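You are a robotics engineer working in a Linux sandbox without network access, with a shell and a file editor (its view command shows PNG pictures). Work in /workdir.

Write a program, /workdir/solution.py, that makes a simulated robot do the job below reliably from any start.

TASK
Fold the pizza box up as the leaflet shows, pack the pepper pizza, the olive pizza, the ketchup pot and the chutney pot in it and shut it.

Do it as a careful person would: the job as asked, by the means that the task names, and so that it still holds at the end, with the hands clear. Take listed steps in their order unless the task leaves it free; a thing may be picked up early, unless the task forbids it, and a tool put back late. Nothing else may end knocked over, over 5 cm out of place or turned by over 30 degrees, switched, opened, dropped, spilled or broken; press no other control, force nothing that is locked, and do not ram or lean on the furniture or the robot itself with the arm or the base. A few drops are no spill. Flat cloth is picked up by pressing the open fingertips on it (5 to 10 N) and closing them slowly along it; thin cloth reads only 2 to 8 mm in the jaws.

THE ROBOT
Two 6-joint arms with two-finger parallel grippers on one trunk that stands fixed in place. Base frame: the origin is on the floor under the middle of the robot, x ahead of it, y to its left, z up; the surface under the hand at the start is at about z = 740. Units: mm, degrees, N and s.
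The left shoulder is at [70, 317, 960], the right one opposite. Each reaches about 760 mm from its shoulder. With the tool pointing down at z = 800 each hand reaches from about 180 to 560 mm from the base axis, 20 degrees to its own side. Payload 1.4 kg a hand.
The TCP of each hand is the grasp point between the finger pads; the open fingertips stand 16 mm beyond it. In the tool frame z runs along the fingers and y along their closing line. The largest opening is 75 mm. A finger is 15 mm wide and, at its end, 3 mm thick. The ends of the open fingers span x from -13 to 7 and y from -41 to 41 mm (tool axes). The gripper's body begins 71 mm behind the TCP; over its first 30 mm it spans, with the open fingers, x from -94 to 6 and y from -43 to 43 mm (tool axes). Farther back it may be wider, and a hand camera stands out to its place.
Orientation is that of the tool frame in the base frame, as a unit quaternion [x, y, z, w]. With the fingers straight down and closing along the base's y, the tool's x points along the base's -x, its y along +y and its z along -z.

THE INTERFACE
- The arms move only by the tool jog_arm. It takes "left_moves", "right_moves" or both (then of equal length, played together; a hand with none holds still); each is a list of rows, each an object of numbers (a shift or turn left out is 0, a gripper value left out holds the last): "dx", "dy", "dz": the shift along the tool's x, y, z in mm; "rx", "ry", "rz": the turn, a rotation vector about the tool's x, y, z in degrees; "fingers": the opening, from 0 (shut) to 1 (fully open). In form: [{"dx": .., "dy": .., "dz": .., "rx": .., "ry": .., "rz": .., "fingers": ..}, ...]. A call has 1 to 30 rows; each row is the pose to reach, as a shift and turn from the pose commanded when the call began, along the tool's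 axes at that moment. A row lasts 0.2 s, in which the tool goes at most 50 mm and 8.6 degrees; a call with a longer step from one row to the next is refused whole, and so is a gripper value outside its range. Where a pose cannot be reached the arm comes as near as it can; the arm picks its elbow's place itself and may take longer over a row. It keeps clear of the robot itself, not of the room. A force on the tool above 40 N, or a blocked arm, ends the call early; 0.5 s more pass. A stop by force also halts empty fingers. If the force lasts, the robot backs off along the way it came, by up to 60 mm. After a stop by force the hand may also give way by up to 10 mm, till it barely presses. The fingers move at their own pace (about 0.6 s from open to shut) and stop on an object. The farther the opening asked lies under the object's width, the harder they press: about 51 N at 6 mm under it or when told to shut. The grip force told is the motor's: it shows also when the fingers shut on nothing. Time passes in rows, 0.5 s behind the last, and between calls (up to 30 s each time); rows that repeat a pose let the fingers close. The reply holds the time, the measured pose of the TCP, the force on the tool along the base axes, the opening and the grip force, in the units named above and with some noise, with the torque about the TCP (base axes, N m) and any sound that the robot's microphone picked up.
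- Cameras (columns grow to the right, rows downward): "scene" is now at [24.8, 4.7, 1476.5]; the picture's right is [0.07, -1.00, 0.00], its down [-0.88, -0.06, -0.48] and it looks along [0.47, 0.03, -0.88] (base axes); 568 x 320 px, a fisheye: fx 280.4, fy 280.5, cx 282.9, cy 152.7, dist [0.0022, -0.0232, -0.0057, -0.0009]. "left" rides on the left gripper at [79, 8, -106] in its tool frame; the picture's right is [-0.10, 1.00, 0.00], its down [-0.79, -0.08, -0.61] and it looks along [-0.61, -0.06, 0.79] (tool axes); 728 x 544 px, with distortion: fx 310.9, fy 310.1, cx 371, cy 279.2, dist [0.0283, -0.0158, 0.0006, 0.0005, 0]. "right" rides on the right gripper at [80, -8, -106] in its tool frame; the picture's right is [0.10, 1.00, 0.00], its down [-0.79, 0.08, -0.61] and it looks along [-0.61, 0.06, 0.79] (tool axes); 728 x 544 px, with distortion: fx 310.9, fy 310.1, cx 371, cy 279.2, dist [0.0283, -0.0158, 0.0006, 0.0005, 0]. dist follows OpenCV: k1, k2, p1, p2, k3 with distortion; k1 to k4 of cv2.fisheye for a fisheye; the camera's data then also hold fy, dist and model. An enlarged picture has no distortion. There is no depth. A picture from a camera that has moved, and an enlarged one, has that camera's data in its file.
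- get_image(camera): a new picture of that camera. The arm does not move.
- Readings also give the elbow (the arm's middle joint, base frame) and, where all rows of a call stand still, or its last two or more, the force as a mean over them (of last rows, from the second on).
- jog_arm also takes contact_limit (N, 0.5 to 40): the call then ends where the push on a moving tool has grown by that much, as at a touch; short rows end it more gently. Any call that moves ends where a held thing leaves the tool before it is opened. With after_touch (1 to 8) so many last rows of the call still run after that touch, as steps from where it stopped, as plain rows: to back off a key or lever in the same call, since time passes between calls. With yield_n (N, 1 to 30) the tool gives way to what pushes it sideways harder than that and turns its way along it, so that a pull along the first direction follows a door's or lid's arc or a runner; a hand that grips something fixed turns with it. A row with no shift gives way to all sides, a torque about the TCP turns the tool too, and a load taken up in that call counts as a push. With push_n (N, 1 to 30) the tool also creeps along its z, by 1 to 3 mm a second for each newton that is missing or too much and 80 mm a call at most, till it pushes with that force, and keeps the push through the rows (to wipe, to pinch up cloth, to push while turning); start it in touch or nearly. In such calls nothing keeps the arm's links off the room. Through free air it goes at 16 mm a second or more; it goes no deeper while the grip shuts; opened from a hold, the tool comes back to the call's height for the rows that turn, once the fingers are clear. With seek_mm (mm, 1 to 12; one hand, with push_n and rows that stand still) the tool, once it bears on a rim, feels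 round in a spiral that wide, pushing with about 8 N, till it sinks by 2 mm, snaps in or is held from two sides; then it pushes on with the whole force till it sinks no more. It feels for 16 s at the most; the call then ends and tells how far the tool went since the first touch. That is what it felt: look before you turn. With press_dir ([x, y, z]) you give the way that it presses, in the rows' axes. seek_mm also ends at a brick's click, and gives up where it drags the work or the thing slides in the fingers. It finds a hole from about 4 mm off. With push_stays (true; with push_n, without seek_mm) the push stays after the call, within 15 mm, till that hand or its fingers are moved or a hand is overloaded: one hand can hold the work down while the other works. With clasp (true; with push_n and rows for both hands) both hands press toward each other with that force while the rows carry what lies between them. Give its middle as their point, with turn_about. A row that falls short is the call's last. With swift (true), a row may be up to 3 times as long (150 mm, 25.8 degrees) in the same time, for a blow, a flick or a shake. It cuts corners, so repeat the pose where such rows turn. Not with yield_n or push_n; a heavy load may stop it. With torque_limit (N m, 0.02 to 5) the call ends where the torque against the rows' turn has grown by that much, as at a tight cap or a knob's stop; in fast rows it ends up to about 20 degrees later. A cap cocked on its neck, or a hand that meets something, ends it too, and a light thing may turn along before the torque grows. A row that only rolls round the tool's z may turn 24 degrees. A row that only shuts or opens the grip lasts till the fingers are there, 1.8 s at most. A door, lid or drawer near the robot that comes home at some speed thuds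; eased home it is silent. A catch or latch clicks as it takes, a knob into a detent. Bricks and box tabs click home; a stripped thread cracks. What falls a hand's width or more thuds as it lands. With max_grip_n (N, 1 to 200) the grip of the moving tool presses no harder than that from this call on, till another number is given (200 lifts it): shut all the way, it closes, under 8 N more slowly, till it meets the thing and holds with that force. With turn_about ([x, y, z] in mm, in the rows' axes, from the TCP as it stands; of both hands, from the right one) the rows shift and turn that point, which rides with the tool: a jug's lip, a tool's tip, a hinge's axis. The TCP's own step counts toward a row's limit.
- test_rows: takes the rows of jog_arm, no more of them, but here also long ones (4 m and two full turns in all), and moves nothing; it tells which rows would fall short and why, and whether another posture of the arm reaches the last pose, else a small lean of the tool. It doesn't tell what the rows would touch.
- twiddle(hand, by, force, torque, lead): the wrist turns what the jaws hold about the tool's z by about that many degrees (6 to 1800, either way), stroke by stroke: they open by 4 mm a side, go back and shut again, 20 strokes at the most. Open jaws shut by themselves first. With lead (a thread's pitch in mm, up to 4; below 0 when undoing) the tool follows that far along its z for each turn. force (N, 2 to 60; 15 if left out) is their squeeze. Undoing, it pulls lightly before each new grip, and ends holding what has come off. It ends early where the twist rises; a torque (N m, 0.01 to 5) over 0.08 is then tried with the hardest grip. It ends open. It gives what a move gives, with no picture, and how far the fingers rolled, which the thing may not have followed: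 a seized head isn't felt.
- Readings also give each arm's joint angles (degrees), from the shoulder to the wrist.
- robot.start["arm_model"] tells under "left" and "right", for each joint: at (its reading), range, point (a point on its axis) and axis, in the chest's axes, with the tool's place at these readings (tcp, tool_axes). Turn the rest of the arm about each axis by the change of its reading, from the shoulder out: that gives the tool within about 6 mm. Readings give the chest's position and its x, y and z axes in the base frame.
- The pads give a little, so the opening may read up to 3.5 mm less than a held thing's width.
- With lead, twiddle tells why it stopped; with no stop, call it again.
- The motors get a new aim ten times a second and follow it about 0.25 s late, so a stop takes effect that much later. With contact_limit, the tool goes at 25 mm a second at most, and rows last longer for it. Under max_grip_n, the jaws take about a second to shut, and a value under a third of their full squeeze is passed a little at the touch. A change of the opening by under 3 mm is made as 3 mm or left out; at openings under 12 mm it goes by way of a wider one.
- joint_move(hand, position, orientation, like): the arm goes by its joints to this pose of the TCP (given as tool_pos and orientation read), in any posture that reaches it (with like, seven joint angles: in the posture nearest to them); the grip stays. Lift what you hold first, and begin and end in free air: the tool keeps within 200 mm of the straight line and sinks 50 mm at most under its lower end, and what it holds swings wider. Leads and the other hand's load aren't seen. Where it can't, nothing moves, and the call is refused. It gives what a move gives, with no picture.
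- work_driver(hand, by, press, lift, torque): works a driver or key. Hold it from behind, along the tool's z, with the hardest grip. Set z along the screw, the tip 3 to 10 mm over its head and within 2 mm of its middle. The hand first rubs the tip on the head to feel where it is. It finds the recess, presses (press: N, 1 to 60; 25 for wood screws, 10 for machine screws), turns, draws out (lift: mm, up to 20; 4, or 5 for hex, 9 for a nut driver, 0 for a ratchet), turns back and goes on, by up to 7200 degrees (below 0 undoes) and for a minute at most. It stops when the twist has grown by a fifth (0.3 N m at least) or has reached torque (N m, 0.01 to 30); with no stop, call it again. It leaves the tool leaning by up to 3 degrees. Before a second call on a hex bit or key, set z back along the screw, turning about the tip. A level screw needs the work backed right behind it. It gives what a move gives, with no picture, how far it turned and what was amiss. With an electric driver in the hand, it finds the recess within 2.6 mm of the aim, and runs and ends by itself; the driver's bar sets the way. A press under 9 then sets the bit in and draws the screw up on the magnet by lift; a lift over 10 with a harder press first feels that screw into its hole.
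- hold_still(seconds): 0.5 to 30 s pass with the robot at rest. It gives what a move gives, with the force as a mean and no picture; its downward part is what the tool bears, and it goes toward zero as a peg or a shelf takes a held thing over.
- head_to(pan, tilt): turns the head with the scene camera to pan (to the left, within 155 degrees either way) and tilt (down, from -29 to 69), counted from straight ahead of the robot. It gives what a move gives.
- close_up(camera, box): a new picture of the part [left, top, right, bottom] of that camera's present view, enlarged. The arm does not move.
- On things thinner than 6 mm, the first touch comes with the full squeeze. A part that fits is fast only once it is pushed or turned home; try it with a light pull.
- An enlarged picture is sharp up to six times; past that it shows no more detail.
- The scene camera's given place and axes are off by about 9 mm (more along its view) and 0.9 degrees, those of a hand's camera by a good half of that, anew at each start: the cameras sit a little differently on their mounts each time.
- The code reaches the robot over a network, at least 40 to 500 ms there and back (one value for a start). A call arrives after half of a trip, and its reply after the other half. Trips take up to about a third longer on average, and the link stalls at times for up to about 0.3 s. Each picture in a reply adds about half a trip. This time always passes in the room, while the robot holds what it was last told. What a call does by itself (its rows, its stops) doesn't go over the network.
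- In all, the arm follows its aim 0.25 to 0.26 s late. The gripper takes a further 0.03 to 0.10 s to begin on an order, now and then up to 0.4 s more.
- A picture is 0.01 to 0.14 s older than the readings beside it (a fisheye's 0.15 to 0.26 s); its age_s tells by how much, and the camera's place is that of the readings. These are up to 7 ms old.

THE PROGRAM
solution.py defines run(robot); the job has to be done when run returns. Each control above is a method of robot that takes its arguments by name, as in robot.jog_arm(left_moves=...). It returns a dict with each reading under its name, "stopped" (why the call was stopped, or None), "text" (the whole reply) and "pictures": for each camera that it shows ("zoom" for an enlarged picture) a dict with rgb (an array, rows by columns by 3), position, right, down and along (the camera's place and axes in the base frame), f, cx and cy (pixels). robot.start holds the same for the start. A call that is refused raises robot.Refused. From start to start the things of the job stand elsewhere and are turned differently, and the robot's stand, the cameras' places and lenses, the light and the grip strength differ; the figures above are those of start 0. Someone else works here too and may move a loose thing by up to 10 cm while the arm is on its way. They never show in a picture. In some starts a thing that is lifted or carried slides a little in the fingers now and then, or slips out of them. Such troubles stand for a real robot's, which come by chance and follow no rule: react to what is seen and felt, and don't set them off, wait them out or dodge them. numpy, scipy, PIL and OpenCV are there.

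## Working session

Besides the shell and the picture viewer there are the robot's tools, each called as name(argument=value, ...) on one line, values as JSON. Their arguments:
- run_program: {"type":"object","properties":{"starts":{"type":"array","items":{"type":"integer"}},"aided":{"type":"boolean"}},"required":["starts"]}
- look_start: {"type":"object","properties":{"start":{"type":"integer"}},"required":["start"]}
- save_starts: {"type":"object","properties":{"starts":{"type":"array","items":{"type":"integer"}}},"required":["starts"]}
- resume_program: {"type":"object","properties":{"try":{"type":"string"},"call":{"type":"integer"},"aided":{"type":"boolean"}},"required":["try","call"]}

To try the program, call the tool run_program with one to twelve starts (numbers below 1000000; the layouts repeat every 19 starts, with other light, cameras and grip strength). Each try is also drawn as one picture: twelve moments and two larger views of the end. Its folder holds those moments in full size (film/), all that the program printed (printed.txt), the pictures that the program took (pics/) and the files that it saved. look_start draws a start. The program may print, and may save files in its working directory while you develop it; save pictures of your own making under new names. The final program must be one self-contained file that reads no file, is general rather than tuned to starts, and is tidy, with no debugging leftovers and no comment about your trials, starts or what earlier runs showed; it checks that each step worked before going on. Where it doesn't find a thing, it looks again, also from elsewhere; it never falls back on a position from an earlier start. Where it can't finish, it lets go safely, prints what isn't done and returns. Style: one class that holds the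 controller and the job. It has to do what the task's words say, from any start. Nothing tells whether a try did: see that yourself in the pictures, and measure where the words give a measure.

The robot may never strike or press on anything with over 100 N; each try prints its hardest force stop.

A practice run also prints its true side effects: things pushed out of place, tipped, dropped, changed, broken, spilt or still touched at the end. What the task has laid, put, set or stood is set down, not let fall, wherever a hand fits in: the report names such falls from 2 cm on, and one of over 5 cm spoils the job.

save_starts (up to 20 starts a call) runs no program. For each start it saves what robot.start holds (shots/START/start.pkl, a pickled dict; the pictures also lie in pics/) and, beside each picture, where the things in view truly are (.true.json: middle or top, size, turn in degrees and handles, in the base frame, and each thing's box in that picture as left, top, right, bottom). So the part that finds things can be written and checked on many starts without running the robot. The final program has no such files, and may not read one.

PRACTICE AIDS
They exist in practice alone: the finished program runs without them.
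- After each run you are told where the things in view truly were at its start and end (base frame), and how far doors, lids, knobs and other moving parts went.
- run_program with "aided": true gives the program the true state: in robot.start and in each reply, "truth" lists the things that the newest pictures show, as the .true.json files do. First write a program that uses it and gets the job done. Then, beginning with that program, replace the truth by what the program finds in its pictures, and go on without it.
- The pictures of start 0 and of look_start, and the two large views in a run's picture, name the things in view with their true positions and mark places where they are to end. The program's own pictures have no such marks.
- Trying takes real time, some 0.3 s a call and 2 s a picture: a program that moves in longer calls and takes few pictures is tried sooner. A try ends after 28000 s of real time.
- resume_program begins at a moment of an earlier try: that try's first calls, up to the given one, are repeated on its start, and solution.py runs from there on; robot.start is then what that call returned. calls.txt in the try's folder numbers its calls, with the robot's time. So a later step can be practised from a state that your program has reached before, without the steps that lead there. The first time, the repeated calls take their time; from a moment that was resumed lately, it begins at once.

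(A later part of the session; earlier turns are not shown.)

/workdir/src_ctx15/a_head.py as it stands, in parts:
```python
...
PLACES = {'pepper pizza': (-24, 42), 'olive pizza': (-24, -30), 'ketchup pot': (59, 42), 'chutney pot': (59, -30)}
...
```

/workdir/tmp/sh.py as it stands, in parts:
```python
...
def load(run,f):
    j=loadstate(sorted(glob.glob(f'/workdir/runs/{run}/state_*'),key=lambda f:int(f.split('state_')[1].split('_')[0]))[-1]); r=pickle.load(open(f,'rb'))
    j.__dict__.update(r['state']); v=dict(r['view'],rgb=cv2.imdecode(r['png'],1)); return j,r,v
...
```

```bash
cd /workdir; cat runs/082_start*/printed.txt | cut -c1-110 | sed -E 's/stopped in row [0-9]+ //; s/left|right/X/g' | sort | uniq -c | sort -rn; cd tmp; python - <<'E'
from dbg import *
import glob
for d in sorted(glob.glob('/workdir/runs/082_start*')+glob.glob('/workdir/runs/079_start*')+glob.glob('/workdir/runs/080_start*')):
    prev=None; out=[]
    for f in sorted(glob.glob(d+'/state_*'),key=lambda f:int(f.split('state_')[1].split('_')[0])):
        s=pickle.load(open(f,'rb')); T=s['T']; cur={n:np.array(T[n]['centre'][:2]) for n in list(PLACES)+['serving tray','pizza box'] if n in T}
        step=f.split('state_')[1][:-4]
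        if prev:
            for n in cur:
                if n in prev and np.linalg.norm(cur[n]-prev[n])>6 and not any(w in step for w in('pack','tray')) and (n!='pizza box' or 'blank' in step) and not any(w in step for w in('raise','shut','press')): out.append((step,n,(cur[n]-prev[n]).round()))
        prev=cur
    if out: print(d[14:],out[:3])
E
```

```text
     10 The box is folded, packed and shut.
      2 put the tray back: the arm was stopped: (X hand): the force on the tool passed its limit a
      2 fold the X side: the arm was stopped: (X hand): the arm was blocked; the commanded pose
      1 shut the lid: the box is not as it was
      1 raise the back wall: the arm was stopped: (X hand): the arm was blocked; the commanded po
      1 raise the back wall: the arm was stopped: (X hand): the arm was blocked (forearm on somet
      1 fold the X side: the arm was stopped: (X hand): the arm was blocked (forearm on somethi
      1 Not done: put the tray back; raise the back wall; shut the lid; press the lid home
079_start22 [('534_turn_in_the_left_back_ear', 'ketchup pot', array([6., 4.])), ('534_turn_in_the_left_back_ear', 'chutney pot', array([6., 6.])), ('534_turn_in_the_left_back_ear', 'serving tray', array([5., 6.]))]
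079_start25 [('1470_turn_in_the_right_back_ear', 'pepper pizza', array([ 16., -36.])), ('1470_turn_in_the_right_back_ear', 'olive pizza', array([ -1., -37.])), ('1470_turn_in_the_right_back_ear', 'ketchup pot', array([  1., -34.]))]
079_start27 [('844_fold_the_right_wing', 'pepper pizza', array([6., 1.])), ('844_fold_the_right_wing', 'olive pizza', array([9., 1.])), ('844_fold_the_right_wing', 'ketchup pot', array([14.,  0.]))]
080_start21 [('687_fold_the_right_side', 'olive pizza', array([6., 4.])), ('687_fold_the_right_side', 'ketchup pot', array([9., 4.])), ('687_fold_the_right_side', 'chutney pot', array([8., 7.]))]
080_start24 [('285_fold_the_right_side', 'olive pizza', array([13., -4.])), ('285_fold_the_right_side', 'ketchup pot', array([22., -8.])), ('285_fold_the_right_side', 'chutney pot', array([22., -1.]))]
080_start36 [('835_fold_the_right_side', 'olive pizza', array([6., 4.])), ('835_fold_the_right_side', 'ketchup pot', array([10.,  2.])), ('835_fold_the_right_side', 'chutney pot', array([10.,  5.]))]
082_start55 [('289_turn_in_the_right_front_ear', 'pepper pizza', array([14., -6.])), ('289_turn_in_the_right_front_ear', 'olive pizza', array([32., -4.])), ('289_turn_in_the_right_front_ear', 'ketchup pot', array([56., -9.]))]
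```

```bash
cd /workdir && ls && wc -l src/*.py && cat mk.sh && cat dev/base1.py | head -80 && cat dev/a1.py
```

```text
__pycache__
dev
mk.sh
pics
runs
shots
solution.py
src
src_ctx10
src_ctx11
src_ctx12
src_ctx13
src_ctx13a
src_ctx14
src_ctx15
src_ctx8
src_ctx9
start0
tmp
   179 src/a_head.py
   326 src/b_arm.py
    98 src/c1_pictures.py
   148 src/c2_survey.py
   143 src/c3_calibrate.py
    99 src/c4_box.py
    90 src/d_plan.py
   198 src/e_fold.py
   178 src/f_straddle.py
   121 src/g_slide.py
   209 src/h_pack.py
   181 src/i_shut.py
   384 src/j_job.py
    46 src/x_dev.py
  2400 total
#!/bin/bash
# mk.sh experiment.py [state.pkl] : builds a development solution.py
cd /workdir; cat src/[a-w]*.py src/x_dev.py dev/base1.py > solution.py
if [ -n "$2" ]; then python -c "
import base64,zlib,sys; print('BLOB=%r'%base64.b64encode(zlib.compress(open('$2','rb').read())).decode())" >> solution.py; else echo "BLOB=None" >> solution.py; fi
cat $1 >> solution.py; python -m py_compile solution.py
class E(Dev):
    """aided runs log the truth beside what the program sees (USE=2), or let it stand in (USE=0); views are recorded"""
    USE=2; zero=None; last='ready'
    def fake(s): return type(s.robot).__name__=='Fake'
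    def aided(s): return 'pizza box' in s.T
    def note(s,tag,*a):
        def f(x):
            if isinstance(x,dict): return x['hand'][0]+str({k:(np.round(v,1).tolist() if k=='spot' else v) for k,v in x.items() if k in('flip','lean','x','most','askew','back','spot','side')})
            return np.round(x,2) if x is not None else ''
        s.log(tag,s.undone[0],*map(f,a),'box',s.box,'cpu',round(time.process_time()))
    def checkpoint(s,what):
        what=s.undone[0]; s.log('LOOKED',what,s.final(),'SEEN',' '.join(f"{ab(n)}{a:.0f}" for n,a in s.angles.items() if abs(a)>3)); s.save(str(s.calls)+'_'+what.replace(' ','_'))
    def let_go(s):
        import sys; s.log('TROUBLE',repr(sys.exc_info()[1])); super().let_go()
    def mapped(s,n):
        t=s.T[n]; p=s.absolute(s.relative(vec(*t['centre'][:2],t['yaw']),s.zero[0]),s.zero[1]); return p
    def calibrate(s):
        fits,tips=super().calibrate()
        if s.aided(): s.zero=(s.tbox(),s.box.copy())
        s.log('calibrated',s.box-s.tbox(),{c:(len(f),tips.get(c) is not None,round(abs(s.misfits(f,tips.get(c),s.offsets[c],s.mounts[c],s.box))[12:].max(),1)) for c,f in fits.items()})
    def view_of(s,camera,raw):
        v=super().view_of(camera,raw); v['call']=s.calls; return v
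    def record(s,kind,view,**k):
        if s.fake(): return
        s.recs=getattr(s,'recs',0)+1
        st={a:getattr(s,a) for a in('box','angles','doubts','things','obstacles','table','palette','opening','offsets','mounts','locked')}
        png=cv2.imencode('.png',view['rgb'])[1]
        pickle.dump(dict(kind=kind,undone=s.undone[0],view={a:b for a,b in view.items() if a!='rgb'},png=png,state=st,q={h:s.joints(h) for h in HANDS},fresh=s.fresh,
            tbox=s.mapped('pizza box') if s.aided() else s.box,tang=s.tang(),tthings={n:s.mapped(n) for n in list(PLACES)+['serving tray'] if n in s.T},**k),open(f'rec_{s.calls:04d}_{s.recs:03d}.pkl','wb'))
    def peek(s,h): pass
    def fit_box(s,view,doubts,doubt=11.):
        if s.fake(): return np.r_[s.box[:3],0],dict(s.angles),90
        if view.get('recorded') is None: s.record('box',view,doubt=doubt); view['recorded']=s.recs
        q,B,sc=super().fit_box(view,doubts,doubt)
        if not s.aided(): s.log('fit',view['recorded'],view['camera'],doubt,q-np.r_[s.box,0],{ab(n):round(B[n]) for n in B if doubts[n]>3},round(sc)); return q,B,sc
        p=s.mapped('pizza box'); p[2]=s.box[2]+(p[2]-s.box[2]+180)%360-180
        A={**s.angles,**{n:a for n,a in s.tang().items() if n in s.fresh}}
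        bad={ab(n):(round(A[n]),round(B[n])) for n in A if n in s.fresh and doubts[n]>3 and abs(A[n]-B[n])>9}
        miss=bad or (abs(q[:3]-p)>[10,10,4]).any(); s.log('MISS' if miss else 'fit',view['recorded'],view['camera'],doubt,q-np.r_[p,0],{ab(n):round(B[n]-A[n]) for n in A if doubts[n]>3},bad,round(sc))
        return (np.r_[p,0],A,90) if s.USE==0 else (q,B,sc)
    def find_thing(s,view,n,*a):
        p,sc=super().find_thing(view,n,*a)
        if view.get('recorded') is None: s.record('thing',view,name=n,args=a); view['recorded']=s.recs
        if sc>.2: s.log('thing',view['recorded'],view['camera'],n,round(float(sc),2),(p-s.mapped(n))[:2] if n in s.T else p)
        return p,sc
    def find_tray(s,view,*a):
        p,sc=super().find_tray(view,*a); s.log('tray seen',view['camera'],round(float(sc),2),(p-s.mapped('serving tray'))[:2] if 'serving tray' in s.T and s.zero else p); return p,sc
    def sight(s,h,n): return s.things[n] if s.fake() else super().sight(h,n)
    def look_at_things(s):
        if not(s.fake() and len(s.things)>1): super().look_at_things()
def run(robot):
    s=E(robot)
    if BLOB: s.restore(BLOB); s.get_ready=lambda:None
    s.do_job()
    s.log('END',s.undone[:1],s.final())
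```

```bash
cd /workdir && cat src/a_head.py src/j_job.py
```

```text
"""Folds a pizza box from its flat blank, packs two pizzas and two pots into it and shuts it.

Lengths are mm and angles degrees. The box frame has its origin on the table under the middle of the
base, x toward the box's right side, y toward its lid and z up.
"""
import collections
import itertools
import re

import cv2
import numpy as np
from scipy.ndimage import grey_erosion, map_coordinates
from scipy.optimize import least_squares
from scipy.spatial.transform import Rotation

HANDS = ('left', 'right')
OTHER = {'left': 'right', 'right': 'left'}
TABLE = 740.0
X, Y, Z = np.eye(3)

# The arms: six joints each, the left one mirrored.
MIRROR = {'left': -1, 'right': 1}
JOINT_MIN = np.array([-148.0, -88, 24, -88, 2, -118])
JOINT_MAX = np.array([173.0, 118, 175, 88, 178, 118])
STIFFNESS = np.array([300.0, 380, 300, 13, 14, 11])  # N m / rad
UPPER_ARM, FOREARM, WRIST, ELBOW_BEND = 264.0, 252.3, 73.8, 13.77
WRIST_TO_TCP = np.array([44.0, 0, 166.5])
OPEN, TIP = 75.0, 16.0
PARKED = np.array([-75.0, 0, 95, 85, 90, 0])
PLATFORM = np.array([[-120.0, -395, 797], [167, 395, 885]])
# Balls that fill a finger (x, y beyond its pad, z, radius) and the rest of the hand (x, y, z, radius).
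FINGER_BALLS = np.array([[0, 3, 0, 4], [-18, 3, 0, 4], [-2, 7, -19, 8], [-36, 7, -19, 8], [-8, 14, -44, 14],
                         [-40, 14, -44, 14], [-72, 14, -44, 14], [-15, 16, -66, 20], [-72, 16, -66, 20.0]])
HAND_BALLS = np.array([[-44, 0, -88, 45], [-44, 0, -125, 38], [-44, 0, -166, 42], [82, 0, -115, 26],
                       [42, 0, -125, 16], [5, 0, -130, 16.0]])
LINK_RADII = np.array([46.0, 40, 42, 38, 38, 40, 48, 52, 45, 45])
# The further room that each ball needs between the two arms.
ARM_MARGINS = np.r_[np.zeros(2 * len(FINGER_BALLS) + len(HAND_BALLS)), 0, 0, 10, 10, 10, 10, 20, 25, 28, 28]


def mirrored(outline):
    return [(-x, y) for x, y in outline[::-1]]


def symmetric(half):
    return half + mirrored(half)


# The blank. Each panel: its parent, a point on its crease, the axis it folds about, its outline.
PANELS = {
    'base': (None, None, None, symmetric([(101.6, -96.6), (101.6, 96.6)])),
    'front wall': ('base', (0, -96.6), -X, symmetric([(102.4, -146.6), (102.4, -96.6)])),
    'wall top': ('front wall', (0, -146.6), -X, symmetric([(98, -153.3), (98, -146.6)])),
    'inner wall': ('wall top', (0, -153.3), -X, symmetric(
        [(37.6, -199.3), (40.7, -202.6), (71.2, -202.6), (73.7, -199.3), (94.9, -199.3), (97.7, -153.3)])),
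    'back wall': ('base', (0, 96.6), X, symmetric([(101.5, 96.6), (101.5, 146.7)])),
    'lid': ('back wall', (0, 146.7), X, symmetric([(97.1, 146.7), (97.1, 329.5)])),
    'flap': ('lid', (0, 329.5), X, symmetric([(92, 329.5), (80.3, 371.4)])),
}
SIDES = {'right': 1, 'left': -1}
for _side, _sign in SIDES.items():
    _flip = list if _sign > 0 else mirrored
    PANELS.update({
        f'{_side} side': ('base', (_sign * 101.6, 0), -_sign * Y, _flip(
            [(101.6, -93.1), (151.5, -93.1), (151.5, 93.1), (101.6, 93.1)])),
        f'{_side} front ear': (f'{_side} side', (0, -93.1), -X, _flip(
            [(104.8, -93.1), (104.8, -151.8), (138.3, -151.8), (148.8, -133), (148.8, -93.1)])),
        f'{_side} back ear': (f'{_side} side', (0, 93.1), X, _flip(
            [(105, 93.1), (149.2, 93.1), (149.2, 130), (139.3, 149.5), (105, 149.5)])),
        f'{_side} wing': ('lid', (_sign * 97.1, 0), -_sign * Y, _flip(
            [(97.1, 153), (104.8, 154.2), (112.9, 159.3), (122, 168.8), (131.2, 182), (139.3, 198.3),
             (139.3, 306), (97.1, 322.8)])),
    })
SLOT = [(37.2, -92), (74.5, -92), (74.5, -87), (37.2, -87)]
CARD = 3.0
# How far each kind of panel is overbent, the angle at which it should then rest, and the least that will do.
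BENDS = {'side': (157, 90, 86), 'flap': (116, 54, 42), 'wing': (170, 94, 92)}
# The angles that the front wall holds once its tabs are in their slots.
LOCKED = {'front wall': 90, 'wall top': 84, 'inner wall': 96, 'left front ear': 90, 'right front ear': 90, 'left side': 90, 'right side': 90}
# The steepest tilt of a hand that stands on the card.
TILT = 38.0
# What goes into the box, and where; the tray that it comes on.
PLACES = {'pepper pizza': (-24, 42), 'olive pizza': (-24, -30), 'ketchup pot': (59, 42), 'chutney pot': (59, -30)}
SIZES = {'pizza': (114, 52, 22), 'pot': (46, 46, 32), 'tray': (150, 300, 14)}
FLOOR = 4.0
TRIES = 7
# The least likeness by which a pizza or a pot is known in a picture.
LIKENESS = 0.3
LEANS = range(-30, 31, 10)
# The room that the folded box takes with its lid laid back.
OPEN_BOX = np.array([[-104.0, -99, 0], [104, 360, 53]])
# What has to lie on the table.
BORNE = np.array([[-50, -50, 0], [50, -50, 0], [-50, 100, 0], [50, 100, 0], [0, 300, 0.0]])


def vec(*values):
    return np.array(values, float)


def unit(v):
    return v / (np.linalg.norm(v, axis=-1, keepdims=True) + 1e-12)


def turn(vector):
    """Rotation matrices of rotation vectors in degrees."""
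    v = np.radians(np.asarray(vector, float))
    return Rotation.from_rotvec(v.reshape(-1, 3)).as_matrix().reshape(v.shape + (3,))


def turn_vector(matrix):
    return np.degrees(Rotation.from_matrix(matrix.reshape(-1, 3, 3)).as_rotvec()).reshape(matrix.shape[:-1])


def about(axis, angle):
    """Rotation matrices about the axis number 0, 1 or 2."""
    a = np.radians(angle)
    m = np.zeros(np.shape(a) + (3, 3))
    i, j = (axis + 1) % 3, (axis + 2) % 3
    m[..., axis, axis] = 1
    m[..., i, i] = m[..., j, j] = np.cos(a)
    m[..., j, i] = np.sin(a)
    m[..., i, j] = -m[..., j, i]
    return m


def apply(matrix, v):
    return (matrix @ np.asarray(v, float)[..., None])[..., 0]


def cos_sin(angle):
    return np.cos(np.radians(angle)), np.sin(np.radians(angle))


def inside(outline, points):
    a = np.asarray(outline, float)
    b = np.roll(a, -1, 0)
    x, y = points[..., :1], points[..., 1:2]
    crossing = a[:, 0] + (y - a[:, 1]) * (b[:, 0] - a[:, 0]) / (b[:, 1] - a[:, 1] + 1e-12)
    return (((a[:, 1] > y) != (b[:, 1] > y)) & (x < crossing)).sum(-1) % 2 == 1


def box_distance(points, low, high):
    """Signed distance from an upright box."""
    d = np.maximum(low - points, points - high)
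    return np.linalg.norm(np.maximum(d, 0), axis=-1) + np.minimum(d.max(-1), 0)


class Trouble(Exception):
    """A step did not work out."""


class PizzaBoxJob:
    """The controller of both arms and the job."""

    def __init__(self, robot):
        self.robot = robot
        self.reading = robot.start
        self.aim = {hand: self.read_pose(hand) for hand in HANDS}
        self.heard = ''
        self.adrift = {hand: True for hand in HANDS}
        self.opening = {hand: OPEN for hand in HANDS}
        self.offsets = {camera: np.zeros(6) for camera in HANDS + ('scene',)}
        self.trim = {hand: np.zeros(6) for hand in HANDS}
        self.mounts = {camera: np.zeros(6) for camera in HANDS + ('scene',)}
        self.random = np.random.default_rng(0)
        self.palette = {}
        self.overview = self.table = self.box = None
        self.angles = {name: 0.0 for name in PANELS if name != 'base'}
        self.doubts = {name: 0.0 for name in self.angles}
        self.locked, self.home, self.undone = False, None, ['find the blank']
        self.sides = list(SIDES)
        self.tries = collections.Counter()
        self.shunned = []
        self.obstacles = {}
        self.things = {}
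        self.borders = self.border_points()
        self.rim = [column[self.borders[3] == 0] for column in self.borders[:3]]
        self.outlines = [np.vstack([np.linspace(a, b, 1 + int(np.linalg.norm(a - b) / 40), endpoint=False) for a, b in zip(outline, np.roll(outline, -1, 0))])
                         for outline in (np.array(panel[3]) for panel in PANELS.values())]

    # ---------------------------------------------------------------- keeping track

    def set_box(self, pose):
        """Notes a new place of the box, and of what is in it."""
        packed = {name: self.relative(place, self.box) for name, place in self.things.items() if name not in self.loose_things()}
        self.box = pose[:3]
        self.things.update({name: self.absolute(place, self.box) for name, place in packed.items()})

    def expect(self, doubt, **angles):
        """Notes at what angles a stroke should have left some creases, and how unsure that is."""
        for key, angle in angles.items():
            self.angles[key.replace('_', ' ')], self.doubts[key.replace('_', ' ')] = angle, doubt

    def expect_between(self, name, low, high):
        self.expect((high - low) / 4, **{name: (low + high) / 2})

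    def search_box(self, view, doubt, slack):
        """Fits the box to a view with all creases in some doubt, first widely and then near the best place."""
        known, doubts = self.box, {name: max(value, slack * (name not in LOCKED or not self.locked)) for name, value in self.doubts.items()}
        self.box = self.fit_box(view, doubts, doubt)[0][:3]
        fit = self.fit_box(view, doubts)
        self.box = known
        return fit

    def box_fits(self):
        """Fits of the box to ever wider searches, at last from a hand."""
        points = self.in_room(self.shape_points(self.angles))
        for margin, doubt in ((45, 30), (150, 100)):
            view = self.picture('scene', np.vstack([points + margin * shift for shift in (X + Y, -X - Y, X - Y + Z)]))
            if margin < 100:
                yield self.fit_box(view, self.doubts)
            yield self.search_box(view, doubt, doubt / 12)
        yield self.search_box(view, 30, 22)
        yield self.search_box(self.look_from_above(self.box), 100, 25)

    def look(self):
        """Parks the arms and sees where the box stands and how far it is folded."""
        self.park(*HANDS)
        fits = []
        for fit in self.box_fits():
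            fits.append(fit)
            pose, angles, score = max(fits, key=lambda fit: fit[2])
            if score > 77 - len(fits):
                break
        if score < 50:
            raise Trouble('the box is not to be seen')
        self.angles = angles
        self.set_box(pose)
        self.doubts = {name: min(doubt, 2) for name, doubt in self.doubts.items()}
        if self.angles['right wing'] > 80 and self.angles['back wall'] < 30:
            self.look_at_things()
        if self.angles['back wall'] + self.angles['lid'] > 160 and self.contents_show():
            self.expect_open()
            raise Trouble('the lid is still open')

    def contents_show(self):
        view = self.picture('scene', self.grid(self.box, 150, 150, 20).reshape(-1, 3))
        return sum(self.find_thing(view, name, self.box, 90, {})[1] > 1.5 * LIKENESS for name in PLACES) > 1

    def expect_open(self):
        """Notes that the lid has sprung back."""
        self.expect(16, back_wall=58, lid=48, flap=60)

    def look_from_above(self, place):
        """A picture of a place on the table from the hand that gets the best view of it."""
        count, views = 2000, []
        axes = turn(self.random.uniform(-45, 45, (count, 3)) * [1, 1, 0]) @ about(2, self.random.uniform(-180, 180, count)) @ np.diag([-1.0, 1, -1])
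        away = self.random.uniform(260, 460, count)
        places = vec(*place[:2], TABLE) - apply(axes, vec(80, 0, -106) + away[:, None] * vec(-0.4, 0, 0.92))
        for hand in HANDS:
            q = self.solve(hand, places, axes)
            free = (self.joint_margin(hand, q) > 8) & (self.clearance(hand, q, OPEN) > 60) & (places[:, 2] > TABLE + 130)
            views += [(far - 500 * (tool @ vec(0.4, 0, -0.92))[2], hand, posture) for far, tool, posture in zip(away[free], axes[free], q[free])]
        if not views:
            raise Trouble('no hand can look there')
        _, hand, posture = min(views, key=lambda view: view[0])
        self.travel(hand, np.r_[posture, OPEN], rest=2)
        view = self.picture(hand)
        self.park(hand)
        return view

    def glance(self, way):
        """Sees the box from the hand that is about to work on it."""
        view = self.picture(way['hand'])
        pose, angles, score = self.fit_box(view, self.doubts)
        if score < 62:
            pose, angles, score = max((pose, angles, score + 4), self.fit_box(view, self.doubts, 35), key=lambda fit: fit[2])
        if score < 48 or (abs(pose[:3] - self.box) > [35, 35, 14]).any():
            raise Trouble('the box is not as it was')
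        self.angles.update({name: angles[name] for name, doubt in self.doubts.items() if doubt > 3})
        self.set_box(pose)
        way['frame'] = pose

    def thing_views(self):
        """Ever wider views for the pizzas and the pots, at last from a hand: each with the middle and reach of the search."""
        def around(pose, reach):
            return self.picture('scene', self.grid(pose, reach + 30, reach + 30, 20).reshape(-1, 3)), pose, reach

        tray = self.things['tray']
        view = around(tray, 190)[0]
        pose, score = self.find_tray(view, tray, 120)
        if score < 0.1:
            pose, _ = self.find_tray(self.picture('scene'), tray, 400)
        self.things['tray'] = np.r_[pose[:2], tray[2] + (pose[2] - tray[2] + 90) % 180 - 90]
        yield [(view, pose, 190), around(self.box, 120)]
        yield [around(middle[:2] + shift, 150) for middle in (pose, self.box) for shift in itertools.product((-140, 140), repeat=2)]
        for middle in (pose, self.box):
            yield [(self.look_from_above(middle), middle, 190)]

    def look_at_things(self):
        """Finds the tray, the pizzas and the pots."""
        found = {}
        for views in self.thing_views():
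            for name in PLACES:
                if name not in found:
                    pose, score = max((self.find_thing(view, name, middle, reach, found) for view, middle, reach in views), key=lambda fit: fit[1])
                    found.update({name: pose} if score > LIKENESS else {})
            self.things.update(found)
            if len(found) == len(PLACES):
                return
        raise Trouble(f'not to be seen: {", ".join(name for name in PLACES if name not in found)}')

    # ---------------------------------------------------------------- the job

    def arrange(self, works, holds=None, shapes=()):
        """Chooses hands and postures for a step. Slides the box first where that makes the step easier."""
        for attempt in range(4):
            cost, _, way, hold = self.choose(works, holds, self.box[None], np.zeros(1))
            if attempt < 3 and (self.table_room(self.in_room(BORNE)).min() < 0 or any(self.box_room(self.box, shape) < 4 for shape in shapes)):
                cost = np.inf
            if cost < 1.5 + attempt or attempt == 3:
                break
            least, place, _, _ = self.choose(works, holds, *self.placements(*shapes))
            self.note('place', cost, least, place)
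            if least >= cost - 0.2 or abs(place - self.box).max() < 1:
                break
            self.slide(place)
            self.look()
        if way is None:
            raise Trouble('no hand can get at it')
        self.note('plan', cost, way, hold)
        return way, hold

    def approach(self, way):
        """Brings a hand over its work and looks from there."""
        place = way['tcp'][0] + way['axes'][0] @ vec(0, way['finger'] * way['opening'] / 2, TIP)
        self.travel(way['hand'], self.stroke(way, place), rest=2)
        self.glance(way)

    def let_go(self):
        """Opens the hands a little and lifts them off their work, setting them more upright on the way.
        Later plans shun the postures in which that was needed."""
        for hand in HANDS:
            if abs(self.aimed_joints(hand) - PARKED).max() > 8:
                self.shunned.append((hand, self.joints(hand)))
                self.trim[hand], tip, axes = np.zeros(6), self.fingertip(hand), self.pose(hand)[1]
                righting = 30 * np.cross(axes[:, 2], -Z)
                opening = min(self.reading[hand + '_grip_width'] + 14, OPEN)
                for heights in ((0,), (0, 0, 0), (15, 40, 70)):
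                    points = [self.waypoint(hand, tip + height * Z, turn(righting * height / 70) @ axes, opening) for height in heights]
                    self.play({hand: self.rows_through(hand, points, 20)}, max_grip_n=200)
                    self.anchor(hand)

    def bend(self, name, enough=None):
        """Overbends a panel, stroke by stroke, till it stays up. Its first strokes are short ones."""
        most, enough = BENDS[name.split()[-1]][0], enough or BENDS[name.split()[-1]][1]
        way, _ = self.arrange(self.straddle_options(name))
        self.doubts[name] = max(self.doubts[name], 10)
        self.approach(way)
        start, last_strokes, reached = self.box, 2, 0
        for dip in (0.2, 0.2, 0.8, 0.2, -0.4, 0.2, 1.3, 0.2, 0.8, 0.2):
            before = self.angles[name]
            last_strokes -= before > max(enough - 12, 30)
            if before >= enough or last_strokes < 0 or np.linalg.norm(self.box - start) > 25:
                break
            goal = most if before > 31 or before > 24 and reached > 69 else 52 + 0.8 * before
            self.expect_between(name, before - 8, 0.6 * goal + 4)
            reached = self.straddle(way, before, goal, dip)
            self.expect_between(name, before - 8, max(0.6 * reached + 4, before + 4) + 6 * (reached > 140))
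            for ear in self.angles:
                if PANELS[ear][0] == name and reached > 140:
                    self.expect_between(ear, -50, 4)
            self.glance(way)
        self.doubts[name] = 4
        self.move({way['hand']: [self.stroke(way, self.felt(way) + 45 * Z, axes=way['axes'][2])]}, 20)

    def side_options(self, name):
        inward = self.crease_of(name)[1][0]
        spots = [(x * inward, y, cost) for x, cost in ((-15, 0), (15, 0), (40, 0.5)) for y in (-62, 0, 62)]
        return self.swing_options(name), self.hold_options(spots, self.angles)

    def fold_side(self, name):
        """Starts a side with one hand. Then one hand holds the base down and the other overbends the side."""
        if self.angles[name] < 12:
            self.bend(name, 14)
            if self.angles[name] < 12:
                return
            self.park(*HANDS)
        try:
            way, hold = self.arrange(*self.side_options(name))
        except Trouble:
            if self.angles[name] > 55:
                raise
            return self.bend(name, 60)
        self.doubts[name] = max(self.doubts[name], 10)
        self.approach(hold)
        self.press(hold, 4 * way['push'])
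        self.approach(way)
        start = self.angles[name]
        self.expect_between(name, start - 8, 102)
        for ear in self.angles:
            if PANELS[ear][0] == name:
                self.expect_between(ear, -55, 4)
        self.swing_side(way, start, BENDS['side'][0])
        self.glance(way)
        self.doubts[name] = 4
        self.let_up(hold)

    def turn_ear(self, ear):
        spots = [(x, y, 0) for x in (-55, 0, 55) for y in (-55, 0, 60)]
        way, hold = self.arrange(self.ear_options(ear), self.hold_options(spots, self.angles))
        self.approach(hold)
        self.press(hold)
        self.doubts[ear] = max(self.doubts[ear], 12)
        self.approach(way)
        self.fold_ear(way, ear)
        self.let_up(hold)

    def roll_front(self):
        standing = self.angles['front wall'] > 84
        spots = [(x, y, cost) for x in (-55, 0, 55) for y, cost in ((25, 0), (48, 0.1), (68, 0.9))]
        way, hold = self.arrange(self.front_options(), self.hold_options(spots, self.angles))
        self.approach(hold)
        self.press(hold, 6 * Y)
        self.approach(way)
        for push in (14, 18, 11, 16, None):
            if self.angles['front wall'] > 20:
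                break
            if push is None:
                raise Trouble('the front wall stays flat')
            self.lift_front(way, push)
            self.glance(way)
        self.heard = ''
        self.fold_inner_wall(way)
        self.seat_tabs(way)
        self.locked = 'click' in self.heard or standing and self.tries['lock the front wall'] > 2
        if self.locked:
            self.expect(0, **LOCKED)
        self.let_up(hold)

    def is_packed(self, name):
        """Whether a thing lies near its place in the box, clear of the ways of the wings, the flap and the back wall."""
        x, y, angle = self.relative(self.things[name], self.box)
        half = vec(*SIZES[name.split()[-1]][:2]) / 2
        if name.endswith('pizza'):
            half = abs(about(2, angle)[:2, :2]) @ (half - 5) + 5
        return np.hypot(x - PLACES[name][0], y - PLACES[name][1]) < 18 and abs(x) + half[0] < 89 and -72 < y - half[1] and y + half[1] < 89

    def pack(self, name):
        """Puts a thing into the box, after bringing the box and the tray within one hand's reach."""
        for attempt in range(3):
            cost, way, goal = self.plan_carry(name)
            if cost < 1.5 + attempt or attempt == 2:
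                break
            least, box, tray = self.plan_packing([other for other in PLACES if not self.is_packed(other)])
            self.note('packing', cost, least, box, tray)
            if not np.isfinite(least) or abs(np.r_[box - self.box, tray - self.things['tray']]).max() < 1:
                break
            if abs(box - self.box).max() > 1:
                self.slide(box)
                self.look()
            if abs(tray - self.things['tray']).max() > 1:
                self.draw_tray(tray)
            self.look()
        if not np.isfinite(cost):
            raise Trouble('no hand can get at it')
        self.note('plan', cost, way)
        self.carry(name, way, goal)

    def tray_is_home(self):
        if self.home is None:
            return True
        off = self.things['tray'] - self.home
        return np.linalg.norm(off[:2]) < min(20 + 6 * self.tries['put the tray back'], 42) and abs(off[2]) < 14

    def raise_back(self):
        shapes = [{**self.angles, 'lid': angle} for angle in (15, 30, 50, 75)]
        way, hold = self.arrange(self.shut_options(), self.wall_options(), shapes)
        self.approach(hold)
        self.hold_wall(hold)
        self.approach(way)
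        self.raise_lid(way, hold)

    def shut(self):
        way, post = self.arrange(self.tuck_options(), self.post_options(), [self.angles])
        self.doubts.update({'back wall': 6, 'lid': 6})
        self.approach(way)
        try:
            self.shut_lid(way, post)
        except Trouble:
            self.expect_open()
            raise
        self.expect(20, back_wall=80)
        self.expect(30, lid=90, flap=85)

    def press_lid(self):
        """Presses the tucked lid down on the walls."""
        spots = [self.on_panel('lid', (x, 290, 0)) for x in (-40, 0, 40)]
        options = [self.option(about(2, roll) @ self.tool_axes(Y, 0, lean), [spot + 60 * Z, spot], 0, cost=(lean / 40) ** 2 + abs(spot[0]) / 80, spot=spot)
                   for spot, roll, lean in itertools.product(spots, range(0, 360, 45), (-25, 0, 25))]
        way, _ = self.arrange(options)
        self.approach(way)
        hand, spot = way['hand'], way['spot']
        self.settle(hand, self.stroke(way, spot + 14 * Z))
        self.move({hand: [self.stroke(way, vec(*spot[:2], 53), -force * Z) for force in (0, 5, 9)]}, 4, rest=5)
        self.st('pressed', hand)
        self.move({hand: [self.stroke(way, spot + height * Z) for height in (0, 60)]}, 12)
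        self.expect(8, lid=self.angles['lid'], back_wall=self.angles['back wall'])

    def get_ready(self):
        for hand in HANDS:
            q = self.aimed_joints(hand)
            self.move({hand: [np.r_[q[0], PARKED[1:5], q[5], OPEN], np.r_[PARKED, OPEN]]}, 45)
        self.call('head_to', pan=-8, tilt=62)
        self.call('hold_still', seconds=0.5)
        self.calibrate()
        self.look_at_things()
        places = self.placements()
        self.sides.sort(key=lambda side: self.choose(*self.side_options(f'{side} side'), *places)[0]
                        + self.choose(self.straddle_options(f'{side} side'), None, *places)[0])

    def steps(self):
        """The steps of the job in their order: what to do, whether it is done, and how to do it."""
        angles = self.angles
        raised, swing = angles['back wall'] > 30, angles['back wall'] + angles['lid']

        def bend(name, settled):
            what = f'fold the {name}'
            return what, settled or angles[name] > BENDS[name.split()[-1]][2] - 2 * max(self.tries[what] - 1, 0), self.fold_side if name.endswith('side') else self.bend, name

        def ears(end, settled):
            return [(f'turn in the {ear}', settled or angles[ear] > 72, self.turn_ear, ear) for ear in (f'left {end} ear', f'right {end} ear')]

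        sides = [bend(f'{side} side', self.locked or angles[f'{side} front ear'] > 30) for side in self.sides]
        return [*sides, *ears('front', self.locked), ('lock the front wall', self.locked, self.roll_front),
                *ears('back', raised or len(self.loose_things()) < len(self.things)), *[bend(name, raised) for name in ('flap', 'left wing', 'right wing')],
                *[(f'pack the {name}', raised or self.is_packed(name), self.pack, name) for name in PLACES],
                ('put the tray back', self.tray_is_home(), self.draw_tray, self.home),
                ('raise the back wall', raised, self.raise_back),
                ('shut the lid', swing > 160, self.shut),
                ('press the lid home', swing > 177 - 2 * self.tries['press the lid home'], self.press_lid)]

    def work(self):
        """Looks, takes the first step that isn't done and looks again, till all are done."""
        while True:
            what = 'see the box'
            try:
                self.look()
                self.checkpoint(what)
                left = [step for step in self.steps() if not step[1]]
                self.undone = [step[0] for step in left]
                if not left:
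                    return
                what, _, step, *arguments = left[0]
                if self.tries[what] < TRIES:
                    step(*arguments)
            except Trouble as trouble:
                print(f'{what}: {trouble}')
                self.let_go()
            else:
                self.shunned = []
            self.tries[what] += 1
            if self.tries[what] > TRIES:
                return

    def do_job(self):
        try:
            self.get_ready()
            self.work()
        except (Trouble, self.robot.Refused) as trouble:
            print(trouble)
            self.let_go()
        print('Not done: ' + '; '.join(self.undone) if self.undone else 'The box is folded, packed and shut.')
```

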